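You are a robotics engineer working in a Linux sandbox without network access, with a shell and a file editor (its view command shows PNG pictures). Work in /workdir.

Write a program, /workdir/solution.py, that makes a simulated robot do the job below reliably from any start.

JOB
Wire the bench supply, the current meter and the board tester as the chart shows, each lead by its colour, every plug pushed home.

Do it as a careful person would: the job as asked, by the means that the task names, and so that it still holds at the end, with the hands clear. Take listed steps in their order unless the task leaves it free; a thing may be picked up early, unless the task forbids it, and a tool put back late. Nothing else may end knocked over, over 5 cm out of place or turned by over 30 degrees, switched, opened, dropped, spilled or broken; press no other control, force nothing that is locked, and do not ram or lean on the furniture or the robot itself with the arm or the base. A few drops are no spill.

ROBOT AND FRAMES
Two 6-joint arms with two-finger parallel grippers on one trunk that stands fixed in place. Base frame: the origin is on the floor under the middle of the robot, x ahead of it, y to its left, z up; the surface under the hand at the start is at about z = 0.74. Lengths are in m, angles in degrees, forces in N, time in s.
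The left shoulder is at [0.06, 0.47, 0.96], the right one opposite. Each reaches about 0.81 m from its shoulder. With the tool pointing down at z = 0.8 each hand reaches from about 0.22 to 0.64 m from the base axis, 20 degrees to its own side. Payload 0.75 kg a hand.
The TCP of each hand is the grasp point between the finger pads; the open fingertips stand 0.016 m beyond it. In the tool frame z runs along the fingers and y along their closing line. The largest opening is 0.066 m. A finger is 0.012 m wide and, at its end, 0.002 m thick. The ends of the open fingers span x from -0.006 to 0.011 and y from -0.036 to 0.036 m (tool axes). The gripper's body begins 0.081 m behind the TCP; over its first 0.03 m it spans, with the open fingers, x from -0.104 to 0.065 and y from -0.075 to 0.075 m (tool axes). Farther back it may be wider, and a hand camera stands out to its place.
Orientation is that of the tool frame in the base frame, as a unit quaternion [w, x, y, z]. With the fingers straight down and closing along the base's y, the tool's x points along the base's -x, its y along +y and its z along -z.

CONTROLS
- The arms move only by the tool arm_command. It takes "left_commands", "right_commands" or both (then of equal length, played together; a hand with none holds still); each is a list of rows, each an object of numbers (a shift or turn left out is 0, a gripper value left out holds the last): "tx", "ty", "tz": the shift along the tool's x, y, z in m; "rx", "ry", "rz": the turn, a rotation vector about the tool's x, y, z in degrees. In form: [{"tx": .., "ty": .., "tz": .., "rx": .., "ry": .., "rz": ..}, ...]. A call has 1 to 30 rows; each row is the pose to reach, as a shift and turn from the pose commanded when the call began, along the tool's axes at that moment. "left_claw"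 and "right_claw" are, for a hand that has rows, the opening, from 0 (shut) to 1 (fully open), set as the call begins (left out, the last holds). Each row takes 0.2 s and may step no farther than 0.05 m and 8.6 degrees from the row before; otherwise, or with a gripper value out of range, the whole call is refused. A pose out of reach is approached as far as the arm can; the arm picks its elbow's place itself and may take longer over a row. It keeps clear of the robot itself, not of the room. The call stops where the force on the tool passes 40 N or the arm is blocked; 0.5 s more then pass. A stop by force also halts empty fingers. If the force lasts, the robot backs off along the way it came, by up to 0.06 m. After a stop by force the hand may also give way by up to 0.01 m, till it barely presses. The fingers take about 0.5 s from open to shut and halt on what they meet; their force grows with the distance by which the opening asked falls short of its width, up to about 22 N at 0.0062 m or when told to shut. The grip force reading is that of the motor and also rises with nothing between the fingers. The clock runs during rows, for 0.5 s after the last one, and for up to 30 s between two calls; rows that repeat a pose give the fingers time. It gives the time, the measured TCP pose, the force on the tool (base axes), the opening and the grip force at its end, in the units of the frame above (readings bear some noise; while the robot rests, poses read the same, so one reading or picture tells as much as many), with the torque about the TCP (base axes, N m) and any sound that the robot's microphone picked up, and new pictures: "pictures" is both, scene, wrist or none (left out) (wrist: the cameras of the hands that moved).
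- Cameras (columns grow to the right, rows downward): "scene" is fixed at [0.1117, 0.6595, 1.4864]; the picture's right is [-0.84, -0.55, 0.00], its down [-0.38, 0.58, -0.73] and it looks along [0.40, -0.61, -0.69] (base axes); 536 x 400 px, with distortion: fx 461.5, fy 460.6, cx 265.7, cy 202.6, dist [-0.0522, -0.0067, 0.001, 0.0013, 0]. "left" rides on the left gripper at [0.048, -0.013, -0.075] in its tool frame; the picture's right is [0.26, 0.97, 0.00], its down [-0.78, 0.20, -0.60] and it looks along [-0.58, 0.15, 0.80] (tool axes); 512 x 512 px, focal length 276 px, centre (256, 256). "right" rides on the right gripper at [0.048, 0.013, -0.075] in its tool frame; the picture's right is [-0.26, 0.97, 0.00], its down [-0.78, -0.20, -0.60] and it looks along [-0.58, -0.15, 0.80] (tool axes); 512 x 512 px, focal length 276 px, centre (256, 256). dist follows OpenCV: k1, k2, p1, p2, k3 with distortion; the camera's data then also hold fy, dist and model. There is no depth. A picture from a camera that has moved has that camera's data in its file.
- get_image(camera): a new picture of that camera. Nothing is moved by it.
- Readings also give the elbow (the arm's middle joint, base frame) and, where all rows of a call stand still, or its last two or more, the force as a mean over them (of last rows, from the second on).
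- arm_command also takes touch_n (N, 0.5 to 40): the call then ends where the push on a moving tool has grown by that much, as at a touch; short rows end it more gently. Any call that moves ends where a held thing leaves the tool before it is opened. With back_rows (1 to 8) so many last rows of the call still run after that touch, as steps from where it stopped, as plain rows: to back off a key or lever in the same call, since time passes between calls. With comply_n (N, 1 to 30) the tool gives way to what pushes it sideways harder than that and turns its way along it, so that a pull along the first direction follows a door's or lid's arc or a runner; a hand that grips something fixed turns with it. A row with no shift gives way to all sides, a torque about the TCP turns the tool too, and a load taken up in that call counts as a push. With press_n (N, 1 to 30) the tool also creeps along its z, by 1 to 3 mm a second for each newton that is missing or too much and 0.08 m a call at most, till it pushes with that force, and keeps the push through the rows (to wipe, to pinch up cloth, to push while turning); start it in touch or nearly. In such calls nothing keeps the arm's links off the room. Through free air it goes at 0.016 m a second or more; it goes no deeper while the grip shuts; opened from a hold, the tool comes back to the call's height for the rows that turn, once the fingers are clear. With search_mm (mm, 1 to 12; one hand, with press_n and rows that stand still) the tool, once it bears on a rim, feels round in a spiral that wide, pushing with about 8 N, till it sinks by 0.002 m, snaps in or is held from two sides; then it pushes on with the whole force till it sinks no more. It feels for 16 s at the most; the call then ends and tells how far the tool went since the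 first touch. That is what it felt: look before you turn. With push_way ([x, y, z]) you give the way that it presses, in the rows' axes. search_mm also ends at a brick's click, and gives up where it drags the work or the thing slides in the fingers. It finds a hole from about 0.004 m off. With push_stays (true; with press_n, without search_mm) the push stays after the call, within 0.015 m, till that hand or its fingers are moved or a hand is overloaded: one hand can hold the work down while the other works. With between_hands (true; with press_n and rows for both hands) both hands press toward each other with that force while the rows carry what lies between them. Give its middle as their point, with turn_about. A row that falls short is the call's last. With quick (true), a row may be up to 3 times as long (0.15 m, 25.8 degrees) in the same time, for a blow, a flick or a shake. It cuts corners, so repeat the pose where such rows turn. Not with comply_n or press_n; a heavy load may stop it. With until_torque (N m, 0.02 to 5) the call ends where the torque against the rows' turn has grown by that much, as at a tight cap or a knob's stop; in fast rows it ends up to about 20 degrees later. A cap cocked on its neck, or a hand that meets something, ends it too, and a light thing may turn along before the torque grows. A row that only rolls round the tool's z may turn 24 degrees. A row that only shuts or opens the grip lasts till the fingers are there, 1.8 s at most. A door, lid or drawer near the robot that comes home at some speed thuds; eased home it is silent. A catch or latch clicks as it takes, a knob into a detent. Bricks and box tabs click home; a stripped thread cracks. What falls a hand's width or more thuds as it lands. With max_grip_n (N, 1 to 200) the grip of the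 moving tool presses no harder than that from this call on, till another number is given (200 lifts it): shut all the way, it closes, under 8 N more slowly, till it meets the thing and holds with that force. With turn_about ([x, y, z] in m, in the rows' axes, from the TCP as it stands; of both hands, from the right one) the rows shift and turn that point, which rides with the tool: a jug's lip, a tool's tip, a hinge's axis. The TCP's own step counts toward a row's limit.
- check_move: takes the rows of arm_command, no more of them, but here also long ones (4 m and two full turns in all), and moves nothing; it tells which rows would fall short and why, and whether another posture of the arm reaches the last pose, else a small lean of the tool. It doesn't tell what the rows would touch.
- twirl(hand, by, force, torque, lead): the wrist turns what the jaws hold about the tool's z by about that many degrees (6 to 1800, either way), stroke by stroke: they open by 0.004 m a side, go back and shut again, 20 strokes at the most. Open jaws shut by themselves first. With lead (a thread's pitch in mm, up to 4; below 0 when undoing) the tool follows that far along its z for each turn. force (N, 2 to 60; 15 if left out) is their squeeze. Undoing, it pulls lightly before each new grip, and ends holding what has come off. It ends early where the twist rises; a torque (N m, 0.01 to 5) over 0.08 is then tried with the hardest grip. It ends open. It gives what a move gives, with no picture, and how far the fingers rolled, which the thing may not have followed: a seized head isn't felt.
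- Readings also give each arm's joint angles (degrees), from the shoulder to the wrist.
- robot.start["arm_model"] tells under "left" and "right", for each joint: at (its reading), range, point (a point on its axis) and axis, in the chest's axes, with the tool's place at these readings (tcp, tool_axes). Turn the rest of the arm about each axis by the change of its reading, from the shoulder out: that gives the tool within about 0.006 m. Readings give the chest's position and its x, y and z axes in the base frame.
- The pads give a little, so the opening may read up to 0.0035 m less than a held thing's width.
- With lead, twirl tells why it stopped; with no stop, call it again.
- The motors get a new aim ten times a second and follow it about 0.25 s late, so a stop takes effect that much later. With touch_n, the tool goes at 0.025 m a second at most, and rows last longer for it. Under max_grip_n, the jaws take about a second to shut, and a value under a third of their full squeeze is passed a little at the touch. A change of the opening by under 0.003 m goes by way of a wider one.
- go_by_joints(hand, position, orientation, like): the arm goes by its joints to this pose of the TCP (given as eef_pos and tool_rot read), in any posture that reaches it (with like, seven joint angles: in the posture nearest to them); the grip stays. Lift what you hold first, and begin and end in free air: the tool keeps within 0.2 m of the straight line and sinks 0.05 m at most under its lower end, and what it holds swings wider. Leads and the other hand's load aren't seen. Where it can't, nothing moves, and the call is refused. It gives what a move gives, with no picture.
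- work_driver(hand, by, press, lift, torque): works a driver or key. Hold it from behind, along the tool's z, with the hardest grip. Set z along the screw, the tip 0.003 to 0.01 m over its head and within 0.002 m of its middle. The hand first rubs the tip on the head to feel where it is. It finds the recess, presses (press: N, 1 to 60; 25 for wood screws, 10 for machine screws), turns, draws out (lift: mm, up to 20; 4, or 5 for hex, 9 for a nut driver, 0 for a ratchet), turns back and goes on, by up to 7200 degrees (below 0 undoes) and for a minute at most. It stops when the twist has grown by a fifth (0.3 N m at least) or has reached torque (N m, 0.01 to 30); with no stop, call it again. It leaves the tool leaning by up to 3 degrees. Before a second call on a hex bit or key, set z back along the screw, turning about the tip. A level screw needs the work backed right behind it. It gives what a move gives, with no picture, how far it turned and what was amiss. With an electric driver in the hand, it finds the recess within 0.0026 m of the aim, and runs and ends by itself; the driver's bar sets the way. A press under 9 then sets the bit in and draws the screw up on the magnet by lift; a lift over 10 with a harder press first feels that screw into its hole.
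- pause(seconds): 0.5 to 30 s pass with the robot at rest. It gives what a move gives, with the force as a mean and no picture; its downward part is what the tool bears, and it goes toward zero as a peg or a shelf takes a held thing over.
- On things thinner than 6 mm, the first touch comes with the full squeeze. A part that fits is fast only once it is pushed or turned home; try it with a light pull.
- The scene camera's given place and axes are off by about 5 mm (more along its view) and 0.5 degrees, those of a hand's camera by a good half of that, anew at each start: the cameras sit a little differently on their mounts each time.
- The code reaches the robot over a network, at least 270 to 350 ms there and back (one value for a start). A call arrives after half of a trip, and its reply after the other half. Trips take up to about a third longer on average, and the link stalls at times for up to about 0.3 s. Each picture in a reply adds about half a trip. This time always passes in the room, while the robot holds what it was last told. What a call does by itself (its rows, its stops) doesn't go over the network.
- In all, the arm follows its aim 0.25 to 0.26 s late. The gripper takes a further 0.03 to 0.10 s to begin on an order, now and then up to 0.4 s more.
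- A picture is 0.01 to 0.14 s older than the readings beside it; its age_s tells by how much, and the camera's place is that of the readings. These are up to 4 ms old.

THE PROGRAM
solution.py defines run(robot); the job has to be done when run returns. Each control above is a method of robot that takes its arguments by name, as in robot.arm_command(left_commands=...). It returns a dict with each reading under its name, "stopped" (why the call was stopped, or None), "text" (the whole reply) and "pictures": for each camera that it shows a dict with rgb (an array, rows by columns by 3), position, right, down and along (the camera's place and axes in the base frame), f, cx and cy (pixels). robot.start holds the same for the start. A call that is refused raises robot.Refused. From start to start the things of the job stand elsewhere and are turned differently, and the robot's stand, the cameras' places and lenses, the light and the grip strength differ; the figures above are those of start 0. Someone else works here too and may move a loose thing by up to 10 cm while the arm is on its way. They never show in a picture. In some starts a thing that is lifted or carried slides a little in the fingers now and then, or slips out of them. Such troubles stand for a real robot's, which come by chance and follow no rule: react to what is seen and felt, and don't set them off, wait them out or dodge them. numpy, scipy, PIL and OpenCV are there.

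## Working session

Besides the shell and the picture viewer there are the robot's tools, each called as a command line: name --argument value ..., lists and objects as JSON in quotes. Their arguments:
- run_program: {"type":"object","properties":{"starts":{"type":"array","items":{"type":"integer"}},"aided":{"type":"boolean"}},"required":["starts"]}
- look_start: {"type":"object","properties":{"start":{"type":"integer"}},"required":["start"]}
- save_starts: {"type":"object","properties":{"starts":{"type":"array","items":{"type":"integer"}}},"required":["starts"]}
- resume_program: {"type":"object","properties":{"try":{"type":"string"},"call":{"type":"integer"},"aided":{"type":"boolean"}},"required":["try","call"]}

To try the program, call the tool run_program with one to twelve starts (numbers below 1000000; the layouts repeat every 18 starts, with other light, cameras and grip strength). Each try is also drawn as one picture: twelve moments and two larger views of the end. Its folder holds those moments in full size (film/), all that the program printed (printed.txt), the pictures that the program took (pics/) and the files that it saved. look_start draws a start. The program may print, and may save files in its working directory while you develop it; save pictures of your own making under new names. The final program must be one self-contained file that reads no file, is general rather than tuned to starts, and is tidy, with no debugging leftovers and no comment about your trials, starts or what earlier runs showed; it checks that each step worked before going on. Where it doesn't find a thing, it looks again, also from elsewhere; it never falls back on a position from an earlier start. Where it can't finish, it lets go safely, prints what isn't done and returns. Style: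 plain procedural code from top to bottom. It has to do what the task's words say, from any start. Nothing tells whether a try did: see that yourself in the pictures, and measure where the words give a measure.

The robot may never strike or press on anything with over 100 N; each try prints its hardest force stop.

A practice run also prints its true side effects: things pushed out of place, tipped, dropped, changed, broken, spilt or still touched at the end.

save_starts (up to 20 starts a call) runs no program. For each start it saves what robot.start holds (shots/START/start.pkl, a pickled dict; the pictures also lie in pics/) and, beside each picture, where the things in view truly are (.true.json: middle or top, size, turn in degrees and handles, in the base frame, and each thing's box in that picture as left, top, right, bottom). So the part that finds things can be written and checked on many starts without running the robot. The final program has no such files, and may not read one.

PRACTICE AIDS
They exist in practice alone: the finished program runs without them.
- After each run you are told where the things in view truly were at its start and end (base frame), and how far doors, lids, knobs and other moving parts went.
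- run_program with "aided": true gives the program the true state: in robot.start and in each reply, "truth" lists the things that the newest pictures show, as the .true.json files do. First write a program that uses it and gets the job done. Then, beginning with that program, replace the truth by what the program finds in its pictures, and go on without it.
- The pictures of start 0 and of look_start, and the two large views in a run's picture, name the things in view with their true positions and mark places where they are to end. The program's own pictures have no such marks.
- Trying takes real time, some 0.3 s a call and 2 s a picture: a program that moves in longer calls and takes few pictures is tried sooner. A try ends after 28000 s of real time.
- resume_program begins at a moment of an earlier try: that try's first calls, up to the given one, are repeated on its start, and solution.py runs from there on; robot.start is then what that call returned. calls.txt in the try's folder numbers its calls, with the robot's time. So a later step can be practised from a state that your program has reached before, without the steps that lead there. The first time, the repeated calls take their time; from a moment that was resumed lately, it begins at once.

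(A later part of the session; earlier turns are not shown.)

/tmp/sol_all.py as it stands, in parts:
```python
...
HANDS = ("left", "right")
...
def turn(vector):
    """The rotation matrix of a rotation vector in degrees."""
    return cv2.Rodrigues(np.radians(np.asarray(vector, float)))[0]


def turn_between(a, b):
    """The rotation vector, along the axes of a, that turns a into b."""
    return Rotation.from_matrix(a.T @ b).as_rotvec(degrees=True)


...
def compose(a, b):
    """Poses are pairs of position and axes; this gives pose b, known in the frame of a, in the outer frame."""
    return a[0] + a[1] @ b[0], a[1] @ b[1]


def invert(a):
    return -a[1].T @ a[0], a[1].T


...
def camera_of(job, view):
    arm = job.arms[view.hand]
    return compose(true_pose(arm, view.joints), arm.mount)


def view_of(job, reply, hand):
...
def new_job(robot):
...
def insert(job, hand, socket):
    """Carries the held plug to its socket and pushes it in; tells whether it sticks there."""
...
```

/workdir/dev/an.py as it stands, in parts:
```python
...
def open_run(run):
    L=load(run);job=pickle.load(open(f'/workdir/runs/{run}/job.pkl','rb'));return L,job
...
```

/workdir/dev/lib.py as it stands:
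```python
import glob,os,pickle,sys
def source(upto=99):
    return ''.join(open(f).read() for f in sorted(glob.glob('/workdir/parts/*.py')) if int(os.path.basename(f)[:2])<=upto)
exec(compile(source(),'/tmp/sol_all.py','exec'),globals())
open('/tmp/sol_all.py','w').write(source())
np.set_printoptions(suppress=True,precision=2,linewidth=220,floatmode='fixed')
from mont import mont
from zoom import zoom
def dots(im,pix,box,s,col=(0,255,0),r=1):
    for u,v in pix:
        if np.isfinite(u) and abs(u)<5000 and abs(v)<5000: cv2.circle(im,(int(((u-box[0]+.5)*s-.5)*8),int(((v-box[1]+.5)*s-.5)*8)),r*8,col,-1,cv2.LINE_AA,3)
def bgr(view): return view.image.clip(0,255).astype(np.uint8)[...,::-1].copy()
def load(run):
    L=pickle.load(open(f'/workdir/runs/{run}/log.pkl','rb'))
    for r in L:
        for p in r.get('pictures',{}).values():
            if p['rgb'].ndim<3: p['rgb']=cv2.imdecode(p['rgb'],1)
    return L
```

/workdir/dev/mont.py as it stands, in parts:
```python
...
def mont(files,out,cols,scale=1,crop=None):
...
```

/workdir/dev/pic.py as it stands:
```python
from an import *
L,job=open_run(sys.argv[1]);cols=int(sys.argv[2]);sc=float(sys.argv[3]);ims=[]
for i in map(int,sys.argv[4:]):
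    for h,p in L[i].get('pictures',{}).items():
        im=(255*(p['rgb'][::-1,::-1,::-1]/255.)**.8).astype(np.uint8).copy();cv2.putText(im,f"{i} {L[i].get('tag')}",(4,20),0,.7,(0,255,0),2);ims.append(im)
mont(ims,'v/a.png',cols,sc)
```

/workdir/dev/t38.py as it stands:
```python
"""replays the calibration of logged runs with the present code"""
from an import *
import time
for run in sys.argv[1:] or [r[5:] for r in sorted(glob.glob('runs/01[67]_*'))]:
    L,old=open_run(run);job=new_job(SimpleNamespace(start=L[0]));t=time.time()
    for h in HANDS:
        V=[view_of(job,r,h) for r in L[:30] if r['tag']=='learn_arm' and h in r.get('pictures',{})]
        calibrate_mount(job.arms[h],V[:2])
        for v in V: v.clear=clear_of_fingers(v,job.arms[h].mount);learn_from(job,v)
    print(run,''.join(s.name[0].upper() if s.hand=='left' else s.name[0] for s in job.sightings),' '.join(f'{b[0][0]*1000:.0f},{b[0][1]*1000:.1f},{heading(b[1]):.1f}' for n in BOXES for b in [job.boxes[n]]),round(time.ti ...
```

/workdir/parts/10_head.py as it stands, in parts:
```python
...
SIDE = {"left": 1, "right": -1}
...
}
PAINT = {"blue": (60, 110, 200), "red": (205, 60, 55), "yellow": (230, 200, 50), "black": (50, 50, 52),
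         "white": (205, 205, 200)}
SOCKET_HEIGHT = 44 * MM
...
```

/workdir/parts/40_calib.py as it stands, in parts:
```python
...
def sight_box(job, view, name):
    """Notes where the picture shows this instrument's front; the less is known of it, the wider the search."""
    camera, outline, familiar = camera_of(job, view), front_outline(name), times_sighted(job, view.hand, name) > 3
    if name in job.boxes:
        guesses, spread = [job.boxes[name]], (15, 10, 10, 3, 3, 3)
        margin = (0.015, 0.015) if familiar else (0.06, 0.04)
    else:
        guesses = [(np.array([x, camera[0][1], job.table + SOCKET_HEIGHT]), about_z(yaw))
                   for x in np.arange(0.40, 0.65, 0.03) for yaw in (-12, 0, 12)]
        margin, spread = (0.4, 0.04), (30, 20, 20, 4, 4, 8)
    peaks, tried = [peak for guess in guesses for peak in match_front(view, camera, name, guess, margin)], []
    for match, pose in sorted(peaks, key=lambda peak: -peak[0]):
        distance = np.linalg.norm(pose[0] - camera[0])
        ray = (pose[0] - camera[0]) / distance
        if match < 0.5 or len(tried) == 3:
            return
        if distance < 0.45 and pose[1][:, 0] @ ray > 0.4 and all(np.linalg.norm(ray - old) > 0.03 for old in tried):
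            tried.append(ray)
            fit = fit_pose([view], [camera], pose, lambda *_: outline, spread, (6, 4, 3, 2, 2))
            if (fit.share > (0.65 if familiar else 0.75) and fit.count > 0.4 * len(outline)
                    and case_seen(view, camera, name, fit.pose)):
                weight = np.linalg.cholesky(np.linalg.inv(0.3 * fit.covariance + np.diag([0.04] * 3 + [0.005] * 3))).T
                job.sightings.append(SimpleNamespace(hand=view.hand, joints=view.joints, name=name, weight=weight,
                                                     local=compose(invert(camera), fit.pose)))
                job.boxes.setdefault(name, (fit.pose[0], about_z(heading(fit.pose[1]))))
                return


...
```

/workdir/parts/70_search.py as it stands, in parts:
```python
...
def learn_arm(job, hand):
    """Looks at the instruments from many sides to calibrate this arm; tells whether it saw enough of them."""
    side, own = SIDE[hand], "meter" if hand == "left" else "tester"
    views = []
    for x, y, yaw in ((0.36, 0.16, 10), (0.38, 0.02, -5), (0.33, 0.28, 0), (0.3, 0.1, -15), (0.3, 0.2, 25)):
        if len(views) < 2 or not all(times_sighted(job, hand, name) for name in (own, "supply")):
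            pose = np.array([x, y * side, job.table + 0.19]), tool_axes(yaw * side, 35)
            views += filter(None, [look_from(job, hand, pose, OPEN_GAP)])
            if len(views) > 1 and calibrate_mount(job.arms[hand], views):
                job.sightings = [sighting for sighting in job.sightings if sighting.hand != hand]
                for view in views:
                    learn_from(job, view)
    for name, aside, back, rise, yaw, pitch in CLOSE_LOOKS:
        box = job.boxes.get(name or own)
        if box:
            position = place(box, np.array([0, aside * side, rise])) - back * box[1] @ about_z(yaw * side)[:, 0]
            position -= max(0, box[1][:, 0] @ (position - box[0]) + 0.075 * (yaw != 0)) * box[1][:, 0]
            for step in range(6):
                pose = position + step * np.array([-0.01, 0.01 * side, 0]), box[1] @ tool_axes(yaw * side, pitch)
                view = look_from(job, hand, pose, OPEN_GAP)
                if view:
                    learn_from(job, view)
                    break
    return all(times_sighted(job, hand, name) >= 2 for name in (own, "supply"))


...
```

View /workdir/v/a.png

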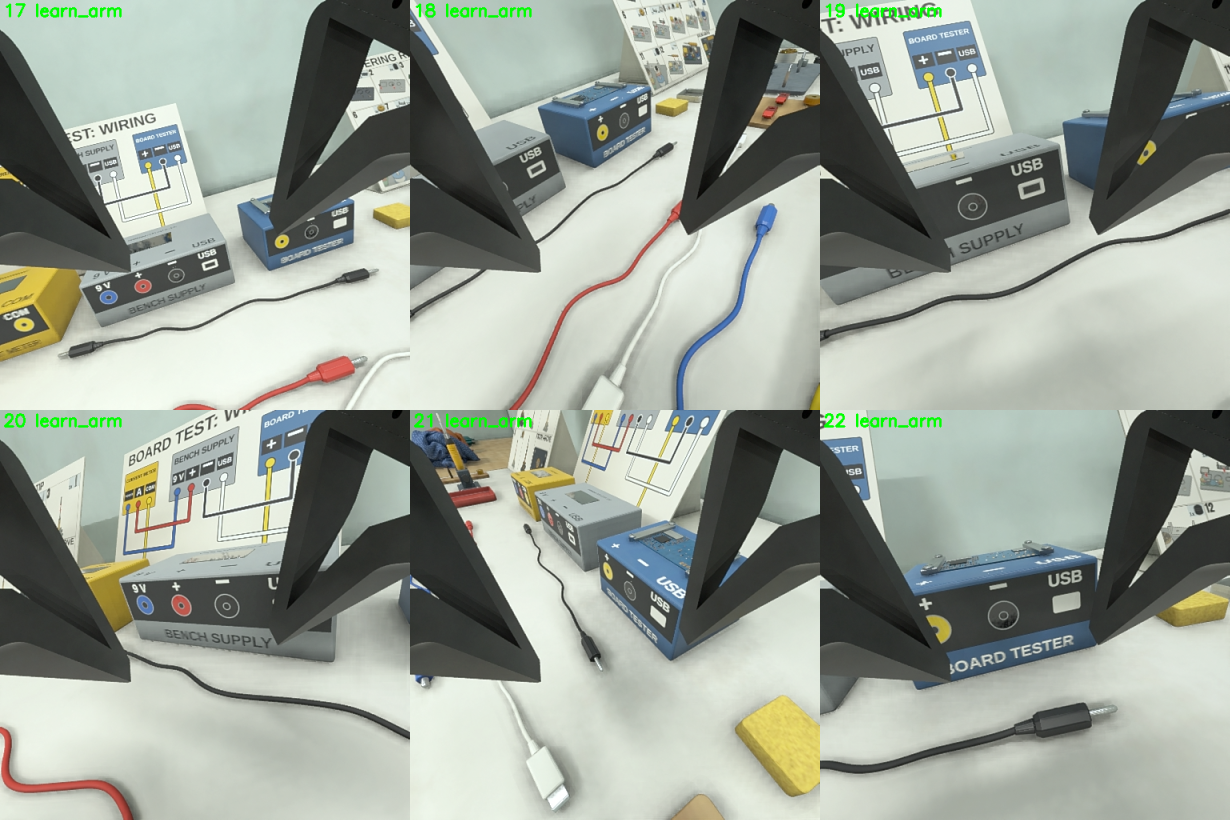

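```bash
cd /workdir; cat > dev/t41.py <<'E'
from an import *
np.set_printoptions(precision=1)
for run in sys.argv[1:] or [r[5:] for r in sorted(glob.glob('runs/01[67]_*'))]:
    L,job=open_run(run);new=new_job(SimpleNamespace(start=L[0]))
    for h in HANDS:
        r=[r for r in L[:30] if r['tag']=='learn_arm' and h in r.get('pictures',{})][1]
        v=view_of(job,r,h);new.arms[h].mount=job.arms[h].mount
        seen=compose(camera_of(new,v),compose(invert(camera_of(job,v)),job.boxes['supply']));d=compose(invert(job.boxes['supply']),seen)
        print(run,h,job.arms[h].offsets,job.arms[h].shift*1000,d[0]*1000,turn_between(np.eye(3),d[1]))
E
python3 dev/t41.py
```

```text
016_start0 left [ 0.5 -0.2 -0.1 -0.1 -1.9 -1.8] [-0.6  0.5 -0.7] [ 0.1 17.9 -4.1] [0.8 0.6 3.1]
016_start0 right [-0.6  0.2 -0.7  0.5  0.9 -0.5] [ 0.6 -0.5 -1.5] [-5.3  6.4  1.1] [ 0.3 -0.3  0.8]
016_start10 left [-0.1  0.1 -0.4  0.9  0.4  2.0] [ 0.5 -0.4 -0.3] [ 0.9 -0.5  1.6] [ 1.4 -0.8 -2.3]
016_start10 right [ 1.0  0.0 -0.1 -3.2  0.2 -0.1] [-0.5  0.4 -1.1] [ -7.1  -3.7 -10.2] [ 1.4  2.8 -1.9]
016_start12 left [-1.3 -0.4  0.5  5.1 -0.5  2.7] [0.2 2.6 1.1] [ 9.4 -7.8 11.3] [ 3.9 -4.4 -5.0]
016_start12 right [-0.8 -0.5  0.5  1.6  1.3  0.7] [-0.2 -2.6 -1.0] [ 2.2 17.4  5.4] [ 0.0 -1.6  2.6]
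016_start16 left [-0.2  0.1  0.4 -0.2 -2.1  0.3] [-0.1  1.7  2.5] [-1.9  7.9 -1.4] [1.3 0.3 0.8]
016_start16 right [-0.4 -0.6  0.1  2.8 -2.3  2.4] [ 0.1 -1.7 -2.7] [  6.6 -12.6   3.7] [-4.8 -1.9  2.1]
017_start2 left [-0.0  0.9 -0.0 -2.5  2.2 -0.1] [ 0.3 -0.0  6.2] [ -9.5 -19.7  -5.4] [-3.7  1.5 -0.3]
017_start2 right [ 0.6 -0.2 -0.2  1.1 -1.3  5.1] [-0.3  0.0 -3.1] [  5.5 -12.2  -1.3] [-4.8 -0.8  3.2]
017_start28 left [-0.1  0.2 -0.5  0.9  0.5  2.1] [ 0.5 -0.6 -0.5] [ 0.3 -0.4  1.5] [ 1.4 -0.8 -2.4]
017_start28 right [ 0.9  0.0 -0.1 -3.3  0.2 -0.1] [-0.5  0.6 -0.6] [ -7.6  -3.5 -10.2] [ 1.5  2.8 -2.0]
017_start3 left [ 0.2 -0.1  0.1 -0.7  1.4  0.1] [-0.4  1.4  1.4] [  0.1 -10.7  -3.1] [-1.4  0.4 -0.4]
017_start3 right [-0.6 -0.8 -0.4  2.7  2.0  0.1] [ 0.4 -1.4 -6.6] [ 3.2 13.9  7.4] [-0.6 -2.2  2.6]
017_start30 left [-0.0 -0.3  0.5  5.1 -0.5  2.6] [ 0.0 -0.0  1.5] [22.3  4.1 13.6] [ 3.8 -4.5 -3.6]
017_start30 right [-0.0 -0.4  0.3  1.5  1.3  0.6] [-0.0 -0.0 -1.8] [7.9 8.1 5.4] [-0.0 -1.5  1.7]
017_start34 left [-0.2  0.2  0.5 -0.2 -2.2  0.2] [-0.2  1.2  3.7] [-1.8  8.4 -2.0] [1.2 0.3 1.0]
017_start34 right [-0.5 -0.7  0.1  2.8 -2.1  2.6] [ 0.2 -1.2 -4.0] [  6.5 -11.9   4.3] [-4.9 -1.9  2.3]
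017_start5 left [ 0.9  0.6  0.0 -2.1 -0.1 -1.3] [-0.5 -0.3  3.7] [-0.0  4.8 -4.2] [-2.0  1.6  2.7]
017_start5 right [ 0.0 -0.5  0.2  0.0  1.5 -0.5] [ 0.5  0.3 -2.9] [1.1 9.4 1.1] [ 1.3 -0.2  0.4]
017_start6 left [ 1.7  0.1 -0.0 -4.4 -0.7  4.8] [-0.4 -2.1 -0.6] [ -6.3  15.8 -13.3] [ 1.6  3.5 -0.4]
017_start6 right [ 0.6  0.0  0.1 -2.5  0.4  0.9] [ 0.4  2.1 -0.1] [-6.4 -1.7 -7.1] [ 0.8  2.0 -0.5]
017_start7 left [-0.0  0.2 -0.3 -0.1 -0.1 -0.7] [ 0.4 -1.0 -0.1] [-1.7  2.4  0.3] [-0.4  0.2  0.7]
017_start7 right [ 0.7  0.4 -0.3 -2.4 -0.6  2.6] [-0.4  1.0  0.3] [-5.5 -9.1 -6.6] [-1.0  2.0  0.3]
```

```bash
cd /workdir; python3 - <<'E'
p='parts/40_calib.py';s=open(p).read()
a=s.index('    if name in job.boxes:\n        guesses, spread');b=s.index('    peaks, tried =')
s=s[:a]+'''    if familiar:
        guesses, margin, spread = [job.boxes[name]], (0.015, 0.015), (15, 10, 10, 3, 3, 3)
    elif name in job.boxes:
        guesses = [compose(job.boxes[name], ((x, 0, 0), turn([roll, 0, yaw])))
                   for x in (-0.02, 0, 0.02) for roll in (-5, 0, 5) for yaw in (-6, 0, 6)]
        margin, spread = (0.06, 0.04), (20, 15, 15, 4, 4, 4)
    elif name in NEAR_BOXES[view.hand]:
        guesses = [(np.array([x, camera[0][1], job.table + SOCKET_HEIGHT]), turn([roll, 0, yaw]))
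                   for x in np.arange(0.40, 0.65, 0.03) for roll in (-5, 0, 5) for yaw in (-12, 0, 12)]
        margin, spread = (0.4, 0.04), (30, 20, 20, 4, 4, 8)
    else:
        return
'''+s[b:]
open(p,'w').write(s)
p='parts/10_head.py';s=open(p).read()
s=s.replace('''PAINT = {''','''NEAR_BOXES = {"left": ("meter", "supply"), "right": ("tester", "supply")}
PAINT = {''')
open(p,'w').write(s)
p='parts/70_search.py';s=open(p).read()
s=s.replace('''    side, own = SIDE[hand], "meter" if hand == "left" else "tester"
    views = []
''','''    side, views = SIDE[hand], []
''').replace('for name in (own, "supply")','for name in NEAR_BOXES[hand]').replace('job.boxes.get(name or own)','job.boxes.get(name or NEAR_BOXES[hand][0])')
open(p,'w').write(s)
E
time python3 dev/t38.py
```

```text
016_start0 MSSMSMSSSMMMMtststsstttt 496,252.4,-0.3 494,37.3,-0.4 493,-177.8,-0.3 25.1
016_start10 MSMSMSSSMMMMstmststsstttt 491,202.2,-0.2 490,-12.9,-0.2 489,-227.8,-0.2 24.8
016_start12 MMSMMSMSSSMMMMstststsstttt 489,202.1,-0.3 487,-13.5,-0.4 485,-228.8,-0.4 28.5
016_start16 MSMSMSSSMMMMstmststsstttt 495,208.5,0.4 497,-6.4,0.4 498,-221.9,0.3 24.7
017_start2 MSMSMSSSMMMMststtsstttt 534,264.2,1.1 537,49.4,1.0 541,-165.8,1.1 25.4
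017_start28 MSMSMSSSMMMMstmststsstttt 491,201.8,-0.2 490,-13.3,-0.2 490,-228.3,-0.2 27.3
017_start3 MSMSMSSSMMMMtsttsstttt 535,258.0,0.4 537,42.9,0.4 538,-172.4,0.2 33.8
017_start30 MMSMMSMMMMMstststsstttt 489,201.6,-0.4 487,-13.6,-0.4 486,-228.7,-0.3 39.8
017_start34 MSMSMSSSMMMMstmststsstttt 496,208.7,0.3 497,-6.3,0.3 498,-221.5,0.3 37.3
017_start5 MSMSMSSSMMMMstststsstttt 487,204.1,-0.3 486,-10.8,-0.3 485,-225.7,-0.3 37.1
017_start6 MSMSMSSSMMMMstmststsstttt 491,204.1,-0.1 490,-10.9,-0.2 490,-225.9,-0.2 31.9
017_start7 MSMSMSSSMMMMstmststsstttt 492,204.1,0.0 492,-10.8,0.0 492,-225.8,0.1 27.5
real	6m19.511s
user	6m17.978s
sys	0m1.465s
```

```bash
cd /workdir; cat dev/ev.py; python3 dev/ev.py 017_start28 | cut -c1-260; ls runs/017_start28 runs/017_start28/film
```

```text
"""ev.py RUN [a b]: events; uneventful plug_ins are folded"""
import sys,re
T=open(f'/workdir/runs/{sys.argv[1]}/events.txt').read().split('\n')
if len(sys.argv)>2:
    for l in T:
        if l and int(sys.argv[2])<=int(l.split()[0])<=int(sys.argv[3]): print(re.sub(r',74\d\.\d| t-?0\b| -> None(?=\s*$)','',l)[:150].rstrip())
    sys.exit()
blocks=[]
for l in T:
    if not l: continue
    if re.match(r'\d+ \S',l): blocks.append([])
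    blocks[-1].append(l)
for b in blocks:
    head=b[0].split();code=''
    if head[1]=='learn_arm' and head[4]=='True' and len(b)==1: continue
    for l in b[1:]:
        w=l.split();res=l.split('->')[1].split()[0] if '->' in l else ''
        bad=res in('None','False')
        c={'look_again':'L','pick_up':'P','insert':'I','put_down':'D','survey':'S','inspect':'v','grip_seated':'G','push':'p','measure_held':'','lifting_grip':'F' if head[1]=='plug_in' or bad else '','close_on':'','direct_grip':'','make_fast':'','nudge':'N','take':''}.get(w[1],'?'+w[1])
        if w[1]=='!': c={'snap':'*','pop':'<pop>','thud':'<thud>','route':'<route>','arrived':'<arr>'}.get(w[2],'<stop>' if 'force' in l else '<blocked>' if 'blocked' in l else '<left>')
        if w[1]=='measure_held' and bad: c='m'
        if w[1]=='close_on' and bad: c='c'
        code+=c+('-' if bad and c and c not in 'DS' else '')
    if head[1]=='make_fast' and code=='v' or head[1] in('clear_apron','plug_in','survey') and not code: continue
    print(head[0],{'plug_in':'','clear_apron':'~','make_fast':'?'}.get(head[1],head[1])+head[2][:10],code[:150],end=' | ')
print()
31 ~black LPDLLPDS | 65 red-supply LPIp* | 98 red-meter LLPIp* | 135 black-supp LPI-DLPIp* | 186 black-test L-SLPIp* | 222 blue-suppl LPIp* | 253 blue-meter LLPIp* | 285 white-supp LFLPDLLNL-SLLNLPI-pppDLPIp* | 455 white-test L-SF-N-SLN-SL- | 531 yellow-met FL
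runs/017_start28:
calls.txt
events.txt
film
film.png
job.pkl
log.pkl
pics
printed.txt
solution.py

runs/017_start28/film:
00_0s.png
01_65s.png
02_165s.png
03_260s.png
04_504s.png
05_772s.png
06_1059s.png
07_1305s.png
08_1791s.png
09_2216s.png
10_2879s.png
11_3043s.png
```

```bash
cd /workdir; python3 dev/ev.py 017_start28 285 660 | cut -c1-170
```

```text
285 clear_apron yellow
285 plug_in white-supply
285   take white-supply -> left p-10 r-4 FETCH
285     direct_grip  -> right p30 r0 direct
285     look_again (307.0,144.5 h84) -> (311.5,181.2 h136) 153/0.43 132/0.52 162/0.16 145/0.14
286     direct_grip
286     lifting_grip  -> left p-10 r-4 FETCH
286     look_again (311.5,181.2 h136) -> (310.3,181.1 h136) 109/0.44 108/0.43 157/0.89 153/0.60
289     pick_up  -> True 196/0.94
296       close_on  -> True  gap 15.3 off [0.1 0.9 0.1]
298   put_down  -> None  [(380.0,20.9 h60)]
304   take white-supply -> right p30 r0 direct
304     direct_grip  -> right p30 r0 direct
304     look_again (380.0,20.9 h60) -> (380.9,-35.7 h-56) 192/0.24 184/0.15 165/0.49 147/0.36
306     direct_grip  -> right p20 r0 direct
306     look_again (380.9,-35.7 h-56) -> (378.9,-41.8 h-55 EDGE) 180/0.25 176/0.20 158/0.27 147/0.31
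308     nudge (378.9,-41.8 h-55 EDGE) -> (388.7,-34.9 h-55)
312     direct_grip  -> right p20 r0 direct
312     look_again (388.7,-34.9 h-55) -> None 192/0.16 186/0.15 167/0.37 144/0.27
313     survey [white] -> None  [(388.1,27.1 h59) (268.6,-220.0 h-95)]
344     direct_grip  -> right p30 r0 direct
344     look_again (388.1,27.1 h59) -> (374.1,-2.3 h138) 189/0.20 188/0.24 167/0.48 157/0.44
346     direct_grip  -> right p25 r-12 direct
346     look_again (374.1,-2.3 h138) -> (386.2,25.1 h54 EDGE) 188/0.18 186/0.22 161/0.43 160/0.49
347     nudge (386.2,25.1 h54 EDGE) -> (395.9,18.1 h54)
353     direct_grip  -> right p30 r0 direct
353     look_again (395.9,18.1 h54) -> (408.2,15.3 h60) 173/0.19 173/0.20 161/0.32 139/0.31
355     pick_up  -> True 162/0.43
360       close_on  -> True  gap 16.1 off [-0.9 -3.   0.3]
362   insert  -> False
364     measure_held  -> True 91/0.44 108/0.53 [-0.9 -1.2 -3.3] [ 3.1 34.  -1. ]
365     measure_held  -> True 109/0.78 [ 0.1 -0.1 -0.3] [ 1.3 -0.1  0.4]
365     push  -> 9.5
382     measure_held  -> True 76/0.89 [ 0.2 -0.3 -0.5] [-0.2 -0.6 -3.4]
385     measure_held  -> True 112/0.78 [-0.5 -0.1 -0.5] [-2.3  3.1 -0.4]
385     push  -> 10.9
403     measure_held  -> True 111/0.77 [-1.2 -0.1 -1.4] [ 2.3  4.3 -2.4]
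406     measure_held  -> True 101/0.88 [ 1.5 -0.  -0.6] [-5.   0.5  3.5]
406     push  -> 13.2
424     measure_held  -> True 120/0.74 [-0.   0.1  0.2] [-0.1 -4.7  0.5]
426   put_down  -> None  [(335.0,-79.1 h0)]
430   take white-supply -> right p30 r0 direct
430     direct_grip  -> right p30 r0 direct
430     look_again (335.0,-79.1 h0) -> (338.5,-95.2 h-32) 148/0.36 154/0.30 167/0.21 148/0.16
431     pick_up  -> True 178/0.72
434       close_on  -> True  gap 15.2 off [0.5 1.  0.2]
436   insert  -> True
438     measure_held  -> True 106/0.86 [ 0.4 -0.1  0.2] [ 1.4 -1.  -0.7]
439     measure_held  -> True 105/0.79 [-0.2 -0.   0.1] [ 0.2 -0.1 -0.1]
439     push  -> 10.0
450       ! snap
455 plug_in white-tester
455   take white-tester
455     direct_grip  -> right p30 r0 direct
455     look_again (268.6,-220.0 h-95) -> None 164/0.00 143/0.00
456     survey [white] -> None  [(452.8,-38.6 h-37)]
458     direct_grip
458     lifting_grip
458     nudge (452.8,-38.6 h-37)
458     survey [white] -> None  [(413.3,-20.6 h-22)]
489     direct_grip  -> right p30 r0 direct
489     look_again (413.3,-20.6 h-22) -> (454.2,-41.7 h-36 EDGE) 169/0.35 169/0.26 163/0.27 144/0.44
491     nudge (454.2,-41.7 h-36 EDGE)
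491     survey [white] -> None  [(413.5,-20.0 h-28)]
522     direct_grip  -> right p30 r0 direct
522     look_again (413.5,-20.0 h-28) -> None 158/0.34 163/0.27 163/0.36 147/0.45
524 survey [black red white blue yellow] -> None  [] [] [(320.2,0.6 h152)] [] [(209.2,350.7 h90) (210.6,-140.2 h-90)]
531 plug_in yellow-meter
531   take yellow-meter -> left p15 r24 FETCH
531     direct_grip
531     lifting_grip  -> left p15 r24 FETCH
531     look_again (209.2,350.7 h90) -> (209.0,350.9 h90) 113/1.00 125/0.56 113/1.00
532     pick_up  -> True 138/0.98
539       close_on  -> True  gap 11.6 off [-1.2 -0.5  0.7]
541   put_down  -> None  [(380.8,217.0 h0)]
545   take yellow-meter -> left p30 r0 direct
545     direct_grip  -> left p30 r0 direct
545     look_again (380.8,217.0 h0) -> (382.1,212.7 h-1) 121/0.98 123/0.57 112/0.50 117/0.97
546     pick_up  -> False 135/1.00
553       close_on  -> False  gap 18.7 off [ 1.6 -0.5  0.6]
553         !  stopped in row 1 (left hand): the force on the tool passed its limit at 40 N (the readings are from after the stop); the commanded pose
557     direct_grip  -> left p30 r0 direct
557     look_again (382.1,212.7 h-1) -> (383.0,211.8 h-2) 118/0.96 122/0.80 112/0.57 118/0.97
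558     pick_up  -> True 135/1.00
565       close_on  -> True  gap 11.1 off [2.6 0.9 0.2]
567   insert  -> True
569     measure_held  -> True 64/0.96 [1.2 0.2 1.3] [ 0.7 -6.7 -0.3]
570     measure_held  -> True 65/0.85 [-0.1  0.   0. ] [ 0.4 -0.   0.1]
570     push  -> 17.7
586       ! snap
591 plug_in yellow-tester
591   take yellow-tester -> right p15 r-24 FETCH
591     direct_grip
591     lifting_grip  -> right p15 r-24 FETCH
591     look_again (210.6,-140.2 h-90) -> (211.7,-141.3 h-82) 115/0.96 125/0.36 85/0.31 115/0.96
593     pick_up  -> True 139/0.74
600       close_on  -> True  gap 11.6 off [0.6 0.8 0.6]
602   put_down  -> None  [(364.8,-183.1 h0)]
606   take yellow-tester -> right p30 r0 direct
606     direct_grip  -> right p30 r0 direct
606     look_again (364.8,-183.1 h0) -> (360.9,-195.8 h-39) 122/1.00 125/0.63 121/0.14
607     pick_up  -> True 135/1.00
614       close_on  -> True  gap 11.2 off [-1.3 -0.3  0.2]
616   insert  -> True
618     measure_held  -> True 65/0.98 [-0.3 -0.2 -0.5] [-0.7 -1.3 -1. ]
619     measure_held  -> True 66/1.00 [ 0.5 -0.  -0.1] [-0.3 -0.4 -0.1]
619     push  -> 17.6
634       ! snap
639 survey [black red white blue yellow] -> None  [] [] [(320.2,0.6 h152)] [] []
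644 make_fast white-tester -> False
644   inspect white-tester -> None 133/0.33 139/0.22 135/0.24 135/0.26
648 make_fast black-tester -> True
648   inspect black-tester -> (-0.2,-0.0,-0.0 h-0) 124/0.66
649 make_fast yellow-tester -> True
649   inspect yellow-tester -> (0.2,0.2,0.0 h0) 119/0.71
650 make_fast white-supply -> True
650   inspect white-supply -> (-0.1,0.2,0.1 h-0 t1) 135/0.98
651 make_fast black-supply -> True
651   inspect black-supply -> (0.1,-0.0,-0.0 h-0) 120/0.73
652 make_fast red-supply -> True
652   inspect red-supply -> (-0.1,0.0,-0.0 h-0) 116/0.73
654 make_fast blue-supply -> True
654   inspect blue-supply -> (0.0,-0.5,0.1 h-0) 121/0.73
655 make_fast yellow-meter -> True
655   inspect yellow-meter -> (-0.1,-0.1,-0.0 h0) 117/0.67
656 make_fast red-meter -> True
656   inspect red-meter -> (0.1,-0.1,0.0 h0) 117/0.62
657 make_fast blue-meter -> True
657   inspect blue-meter -> (-0.2,-0.0,0.0 h0) 117/0.72
658 clear_apron yellow
658 plug_in white-supply
658 plug_in white-tester
658   take white-tester
658     direct_grip  -> right p30 r0 direct
658     look_again (320.2,0.6 h152) -> None 192/0.22 190/0.20 178/0.39 133/0.53
```

```bash
cd /workdir; python3 - <<'E'
import sys;sys.path.insert(0,'dev')
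from an import *
L,job=open_run('017_start28')
print([(i,r['tag']) for i,r in enumerate(L) if 285<=i<=660 and r.get('pictures')])
E
```

```text
[(285, 'look_again'), (288, 'look_again'), (294, 'pick_up'), (305, 'look_again'), (307, 'look_again'), (312, 'look_again'), (313, 'survey'), (315, 'survey'), (317, 'survey'), (319, 'survey'), (321, 'survey'), (323, 'survey'), (325, 'survey'), (327, 'survey'), (329, 'survey'), (331, 'survey'), (333, 'survey'), (335, 'survey'), (337, 'survey'), (339, 'survey'), (341, 'survey'), (343, 'survey'), (345, 'look_again'), (346, 'look_again'), (354, 'look_again'), (358, 'pick_up'), (363, 'insert'), (364, 'insert'), (382, 'measure_held'), (384, 'insert'), (403, 'measure_held'), (405, 'insert'), (424, 'measure_held'), (430, 'look_again'), (432, 'pick_up'), (437, 'insert'), (438, 'insert'), (455, 'look_again'), (456, 'survey'), (457, 'survey'), (458, 'survey'), (460, 'survey'), (462, 'survey'), (464, 'survey'), (466, 'survey'), (468, 'survey'), (470, 'survey'), (472, 'survey'), (474, 'survey'), (476, 'survey'), (478, 'survey'), (480, 'survey'), (482, 'survey'), (484, 'survey'), (486, 'survey'), (488, 'survey'), (490, 'look_again'), (491, 'survey'), (493, 'survey'), (495, 'survey'), (497, 'survey'), (499, 'survey'), (501, 'survey'), (503, 'survey'), (505, 'survey'), (507, 'survey'), (509, 'survey'), (511, 'survey'), (513, 'survey'), (515, 'survey'), (517, 'survey'), (519, 'survey'), (521, 'survey'), (523, 'look_again'), (524, 'survey'), (526, 'survey'), (528, 'survey'), (530, 'survey'), (531, 'look_again'), (537, 'pick_up'), (545, 'look_again'), (551, 'pick_up'), (557, 'look_again'), (563, 'pick_up'), (568, 'insert'), (569, 'insert'), (592, 'look_again'), (598, 'pick_up'), (606, 'look_again'), (612, 'pick_up'), (617, 'insert'), (618, 'insert'),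 (639, 'survey'), (640, 'survey'), (642, 'survey'), (643, 'survey'), (645, 'inspect'), (646, 'inspect'), (647, 'inspect'), (648, 'inspect'), (649, 'inspect'), (650, 'inspect'), (651, 'inspect'), (653, 'inspect'), (654, 'inspect'), (655, 'inspect'), (656, 'inspect'), (657, 'inspect'), (660, 'look_again')]
```

```bash
cd /workdir; python3 dev/pic.py 017_start28 4 0.8 285 288 305 307 312 345 354 358 364 430 455 490
```

```text
(no output)
```

View /workdir/v/a.png

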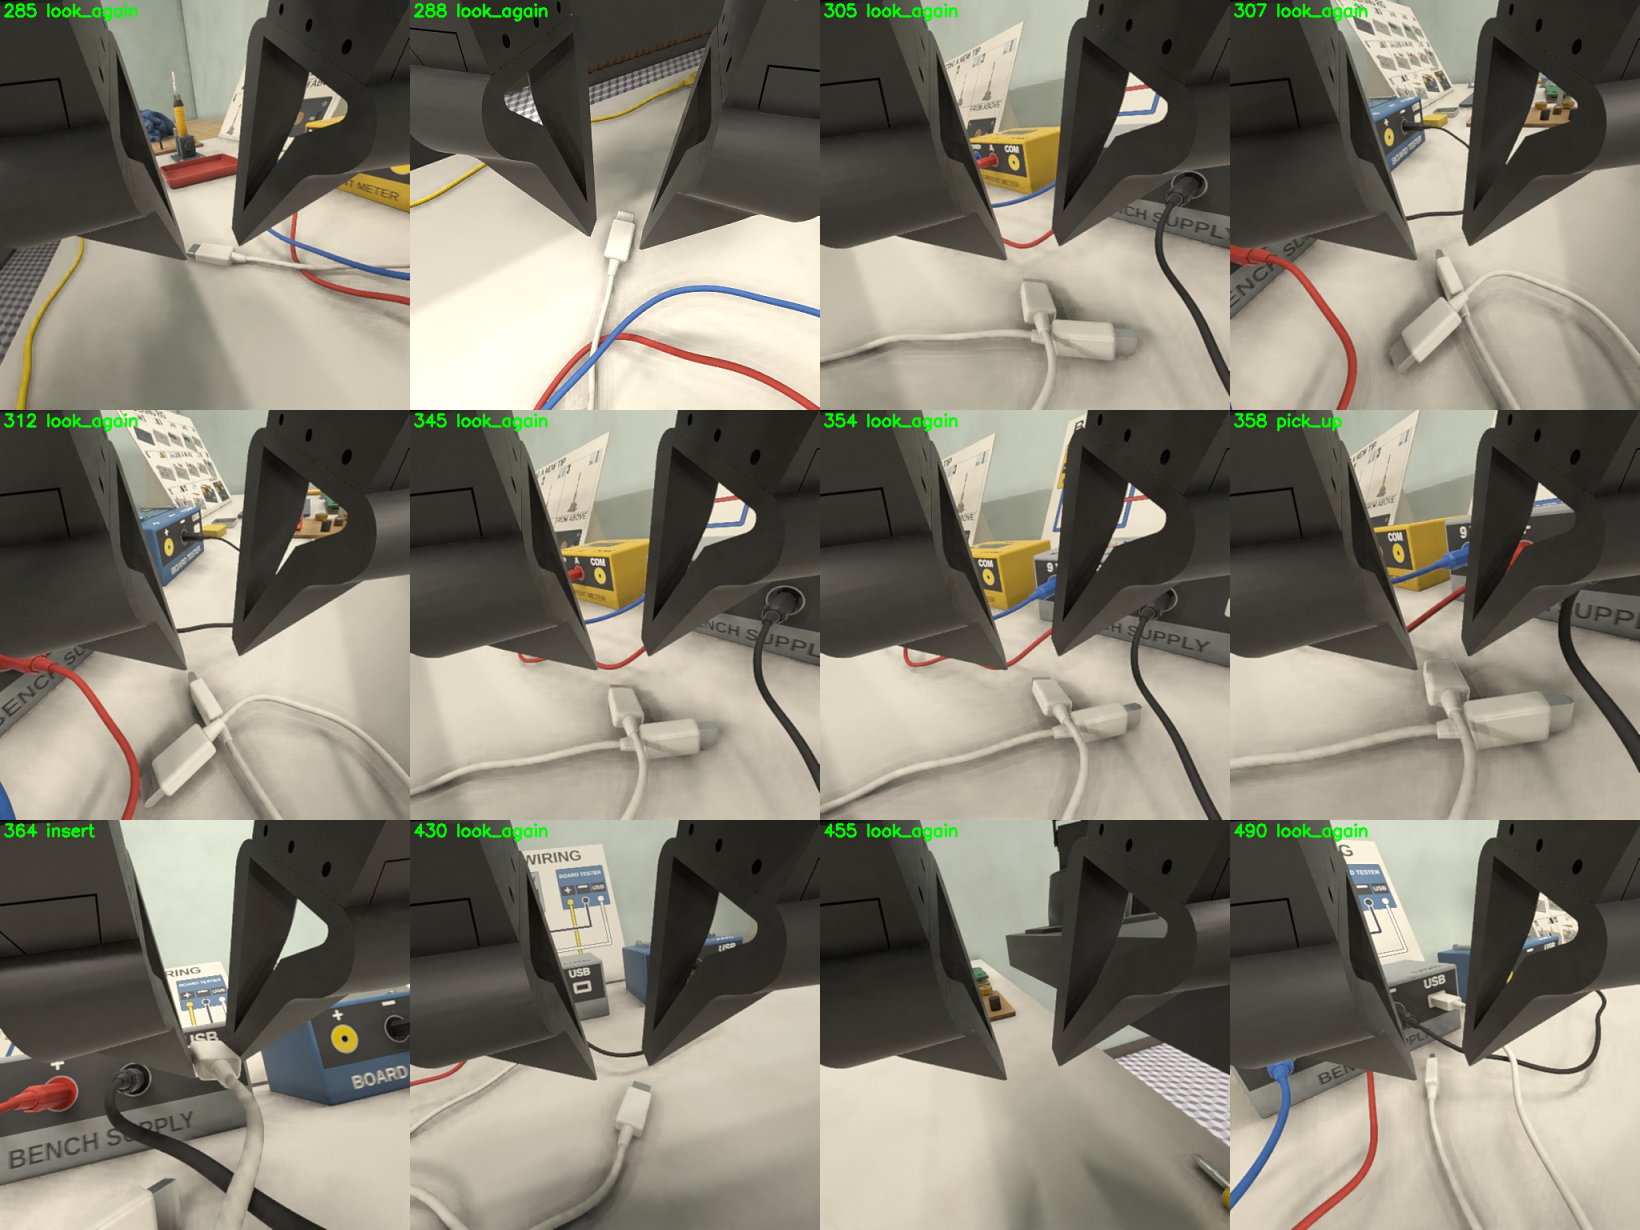

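```bash
cd /workdir; python3 - <<'E'
import sys;sys.path.insert(0,'dev')
from an import *
L,job=open_run('017_start28')
print([(i,L[i]['time_s']) for i in (65,98,135,186,222,253,285,298,304,455)])
ims=[cv2.imread(f) for f in sorted(glob.glob('runs/017_start28/film/*.png'))]
print(ims[0].shape)
mont([ims[i] for i in (0,3,4,5,6,11)],'v/a.png',3,1.0)
E
python3 dev/ev.py 017_start28 27 285 | grep -E "survey|put_down|plug_in|clear" | cut -c1-260; grep -E "^(27|[0-9]+) survey" runs/017_start28/events.txt | cut -c1-330
```

```text
[(65, 235.8), (98, 297.6), (135, 382.1), (186, 475.8), (222, 560.3), (253, 617.8), (285, 688.0), (298, 726.7), (304, 746.7), (455, 1130.8)]
(400, 640, 3)
31 clear_apron yellow
31 clear_apron white
31 clear_apron blue
31 clear_apron black
41   put_down  -> None  [(259.6,167.0 h90)]
56   put_down  -> None  [(319.6,-196.2 h-90)]
60   survey [black red white blue yellow] -> None  [(254.8,162.0 h106) (319.6,-196.2 h-90)] [(400.7,242.9 h89) (438.2,-119.6 h-76)] [(268.8,-220.2 h-9
65 plug_in red-supply
98 plug_in red-meter
130 survey [black red white blue yellow] -> None  [(254.9,162.2 h106) (319.6,-196.2 h-90)] [] [(306.8,144.4 h84) (268.9,-219.9 h-95)] [(331.0,295.5 h8
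135 clear_apron yellow
135 clear_apron white
135 clear_apron blue
135 plug_in black-supply
149   put_down  -> None  [(380.1,-33.1 h0)]
186 plug_in black-tester
187     survey [black] -> None  [(333.3,-268.6 h-70)]
217 survey [black red white blue yellow] -> None  [] [] [(268.6,-220.0 h-95) (307.0,144.5 h84)] [(330.8,295.5 h81) (279.0,-67.9 h-97)] [(210.1,-140.4
222 clear_apron yellow
222 clear_apron white
222 plug_in blue-supply
253 plug_in blue-meter
280 survey [black red white blue yellow] -> None  [] [] [(268.6,-220.0 h-95) (307.0,144.5 h84)] [] [(209.4,350.6 h90) (210.6,-140.6 h-90)]
285 clear_apron yellow
285 plug_in white-supply
26 survey [black red white blue yellow] -> None  [(385.9,-222.8,746.4 h-95 t0) (423.1,141.4,746.4 h88 t0)] [(400.7,243.0,746.4 h89 t0) (438.4,-119.5,746.4 h-76 t0)] [(307.0,144.6,744.8 h84 t0) (268.9,-220.1,744.8 h-95 t0)] [(279.3,-68.3,746.4 h-97 t0) (331.5,295.5,746.4 h81 t0)] [(209.2,350.5,746.4 h90 t0) (210.3,-140.3,746.4 h-
130 survey [black red white blue yellow] -> None  [(254.9,162.2,746.4 h106 t0) (319.6,-196.2,746.4 h-90 t0)] [] [(306.8,144.4,744.8 h84 t0) (268.9,-219.9,744.8 h-95 t0)] [(331.0,295.5,746.4 h82 t0) (278.9,-67.5,746.4 h-97 t0)] [(209.7,350.7,746.4 h90 t0) (210.2,-140.2,746.4 h-90 t0)]
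217 survey [black red white blue yellow] -> None  [] [] [(268.6,-220.0,744.8 h-95 t0) (307.0,144.5,744.8 h84 t0)] [(330.8,295.5,746.4 h81 t0) (279.0,-67.9,746.4 h-97 t0)] [(210.1,-140.4,746.4 h-89 t0) (209.5,350.9,746.4 h90 t0)]
280 survey [black red white blue yellow] -> None  [] [] [(268.6,-220.0,744.8 h-95 t0) (307.0,144.5,744.8 h84 t0)] [] [(209.4,350.6,746.4 h90 t0) (210.6,-140.6,746.4 h-90 t0)]
524 survey [black red white blue yellow] -> None  [] [] [(320.2,0.6,744.8 h152 t0)] [] [(209.2,350.7,746.4 h90 t0) (210.6,-140.2,746.4 h-90 t0)]
639 survey [black red white blue yellow] -> None  [] [] [(320.2,0.6,744.8 h152 t0)] [] []
744 survey [black red white blue yellow] -> None  [] [] [(450.5,-38.6,744.8 h-36 t0)] [] []
839 survey [black red white blue yellow] -> None  [] [] [(356.2,-6.2,744.8 h-4 t0)] [] []
954 survey [black red white blue yellow] -> None  [] [] [(451.1,-39.3,744.8 h-36 t0)] [] []
```

View /workdir/v/a.png

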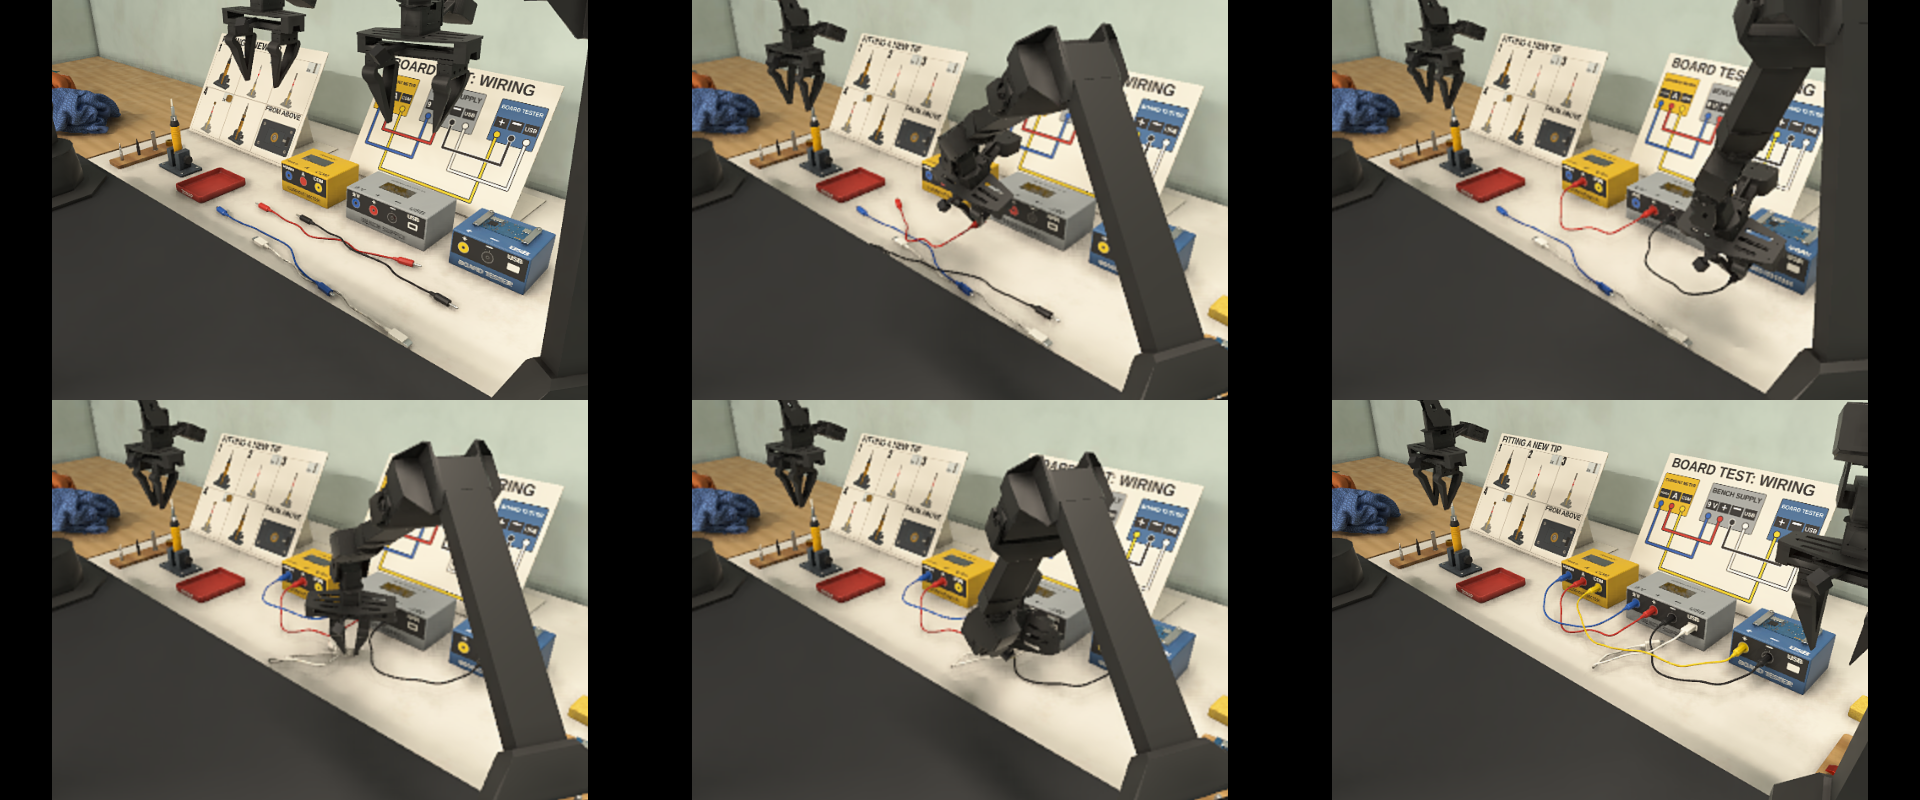

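```bash
cd /workdir; python3 dev/ev.py 017_start28 222 284 | cut -c1-170; python3 - <<'E'
import sys;sys.path.insert(0,'dev')
from an import *
L,job=open_run('017_start28')
print([(i,r['tag']) for i,r in enumerate(L) if 215<=i<=285 and r.get('pictures')])
E
python3 dev/pic.py 017_start28 4 0.8 $(python3 - <<'E'
import sys;sys.path.insert(0,'dev')
from an import *
L,job=open_run('017_start28')
print(*[i for i,r in enumerate(L) if 219<=i<=284 and r.get('pictures')][-16:])
E
)
```

```text
222 clear_apron yellow
222 clear_apron white
222 plug_in blue-supply
222   take blue-supply -> left p30 r0 direct
222     direct_grip  -> left p30 r0 direct
222     look_again (279.0,-67.9 h-97) -> (278.2,-68.9 h-98) 115/0.95 119/0.36 115/0.95
223     pick_up  -> True 134/0.86
230       close_on  -> True  gap 11.1 off [0.4 1.  0.5]
232   insert  -> True
235     measure_held  -> True 63/1.00 [ 0.2  0.1 -0.2] [ 0.4  0.1 -0.5]
236     measure_held  -> True 61/0.99 [ 0.  0. -0.] [ 0.2 -0.7 -0.1]
236     push  -> 11.1
248       ! snap
253 plug_in blue-meter
253   take blue-meter -> left p30 r0 direct
253     direct_grip  -> left p30 r0 direct
253     look_again (330.8,295.5 h81) -> (322.1,336.1 h88) 89/0.94 86/0.92 115/0.32
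254     direct_grip  -> left p30 r0 direct
254     look_again (322.1,336.1 h88) -> (322.2,335.9 h88) 115/0.96 118/0.85 105/0.27 115/0.96
255     pick_up  -> True 133/0.85
259       close_on  -> True  gap 10.8 off [ 0.2 -1.5  0. ]
261   insert  -> True
263     measure_held  -> True 59/1.00 [0.3 0.1 0. ] [ 0.  -1.8 -0.5]
264     measure_held  -> True 59/0.99 [ 0.   0.  -0.1] [-0.  -0.2  0. ]
264     push  -> 10.9
275       ! snap
280 survey [black red white blue yellow] -> None  [] [] [(268.6,-220.0 h-95) (307.0,144.5 h84)] [] [(209.4,350.6 h90) (210.6,-140.6 h-90)]
[(217, 'survey'), (218, 'survey'), (220, 'survey'), (221, 'survey'), (222, 'look_again'), (228, 'pick_up'), (234, 'insert'), (235, 'insert'), (253, 'look_again'), (254, 'look_again'), (257, 'pick_up'), (262, 'insert'), (263, 'insert'), (280, 'survey'), (281, 'survey'), (283, 'survey'), (284, 'survey'), (285, 'look_again')]
```

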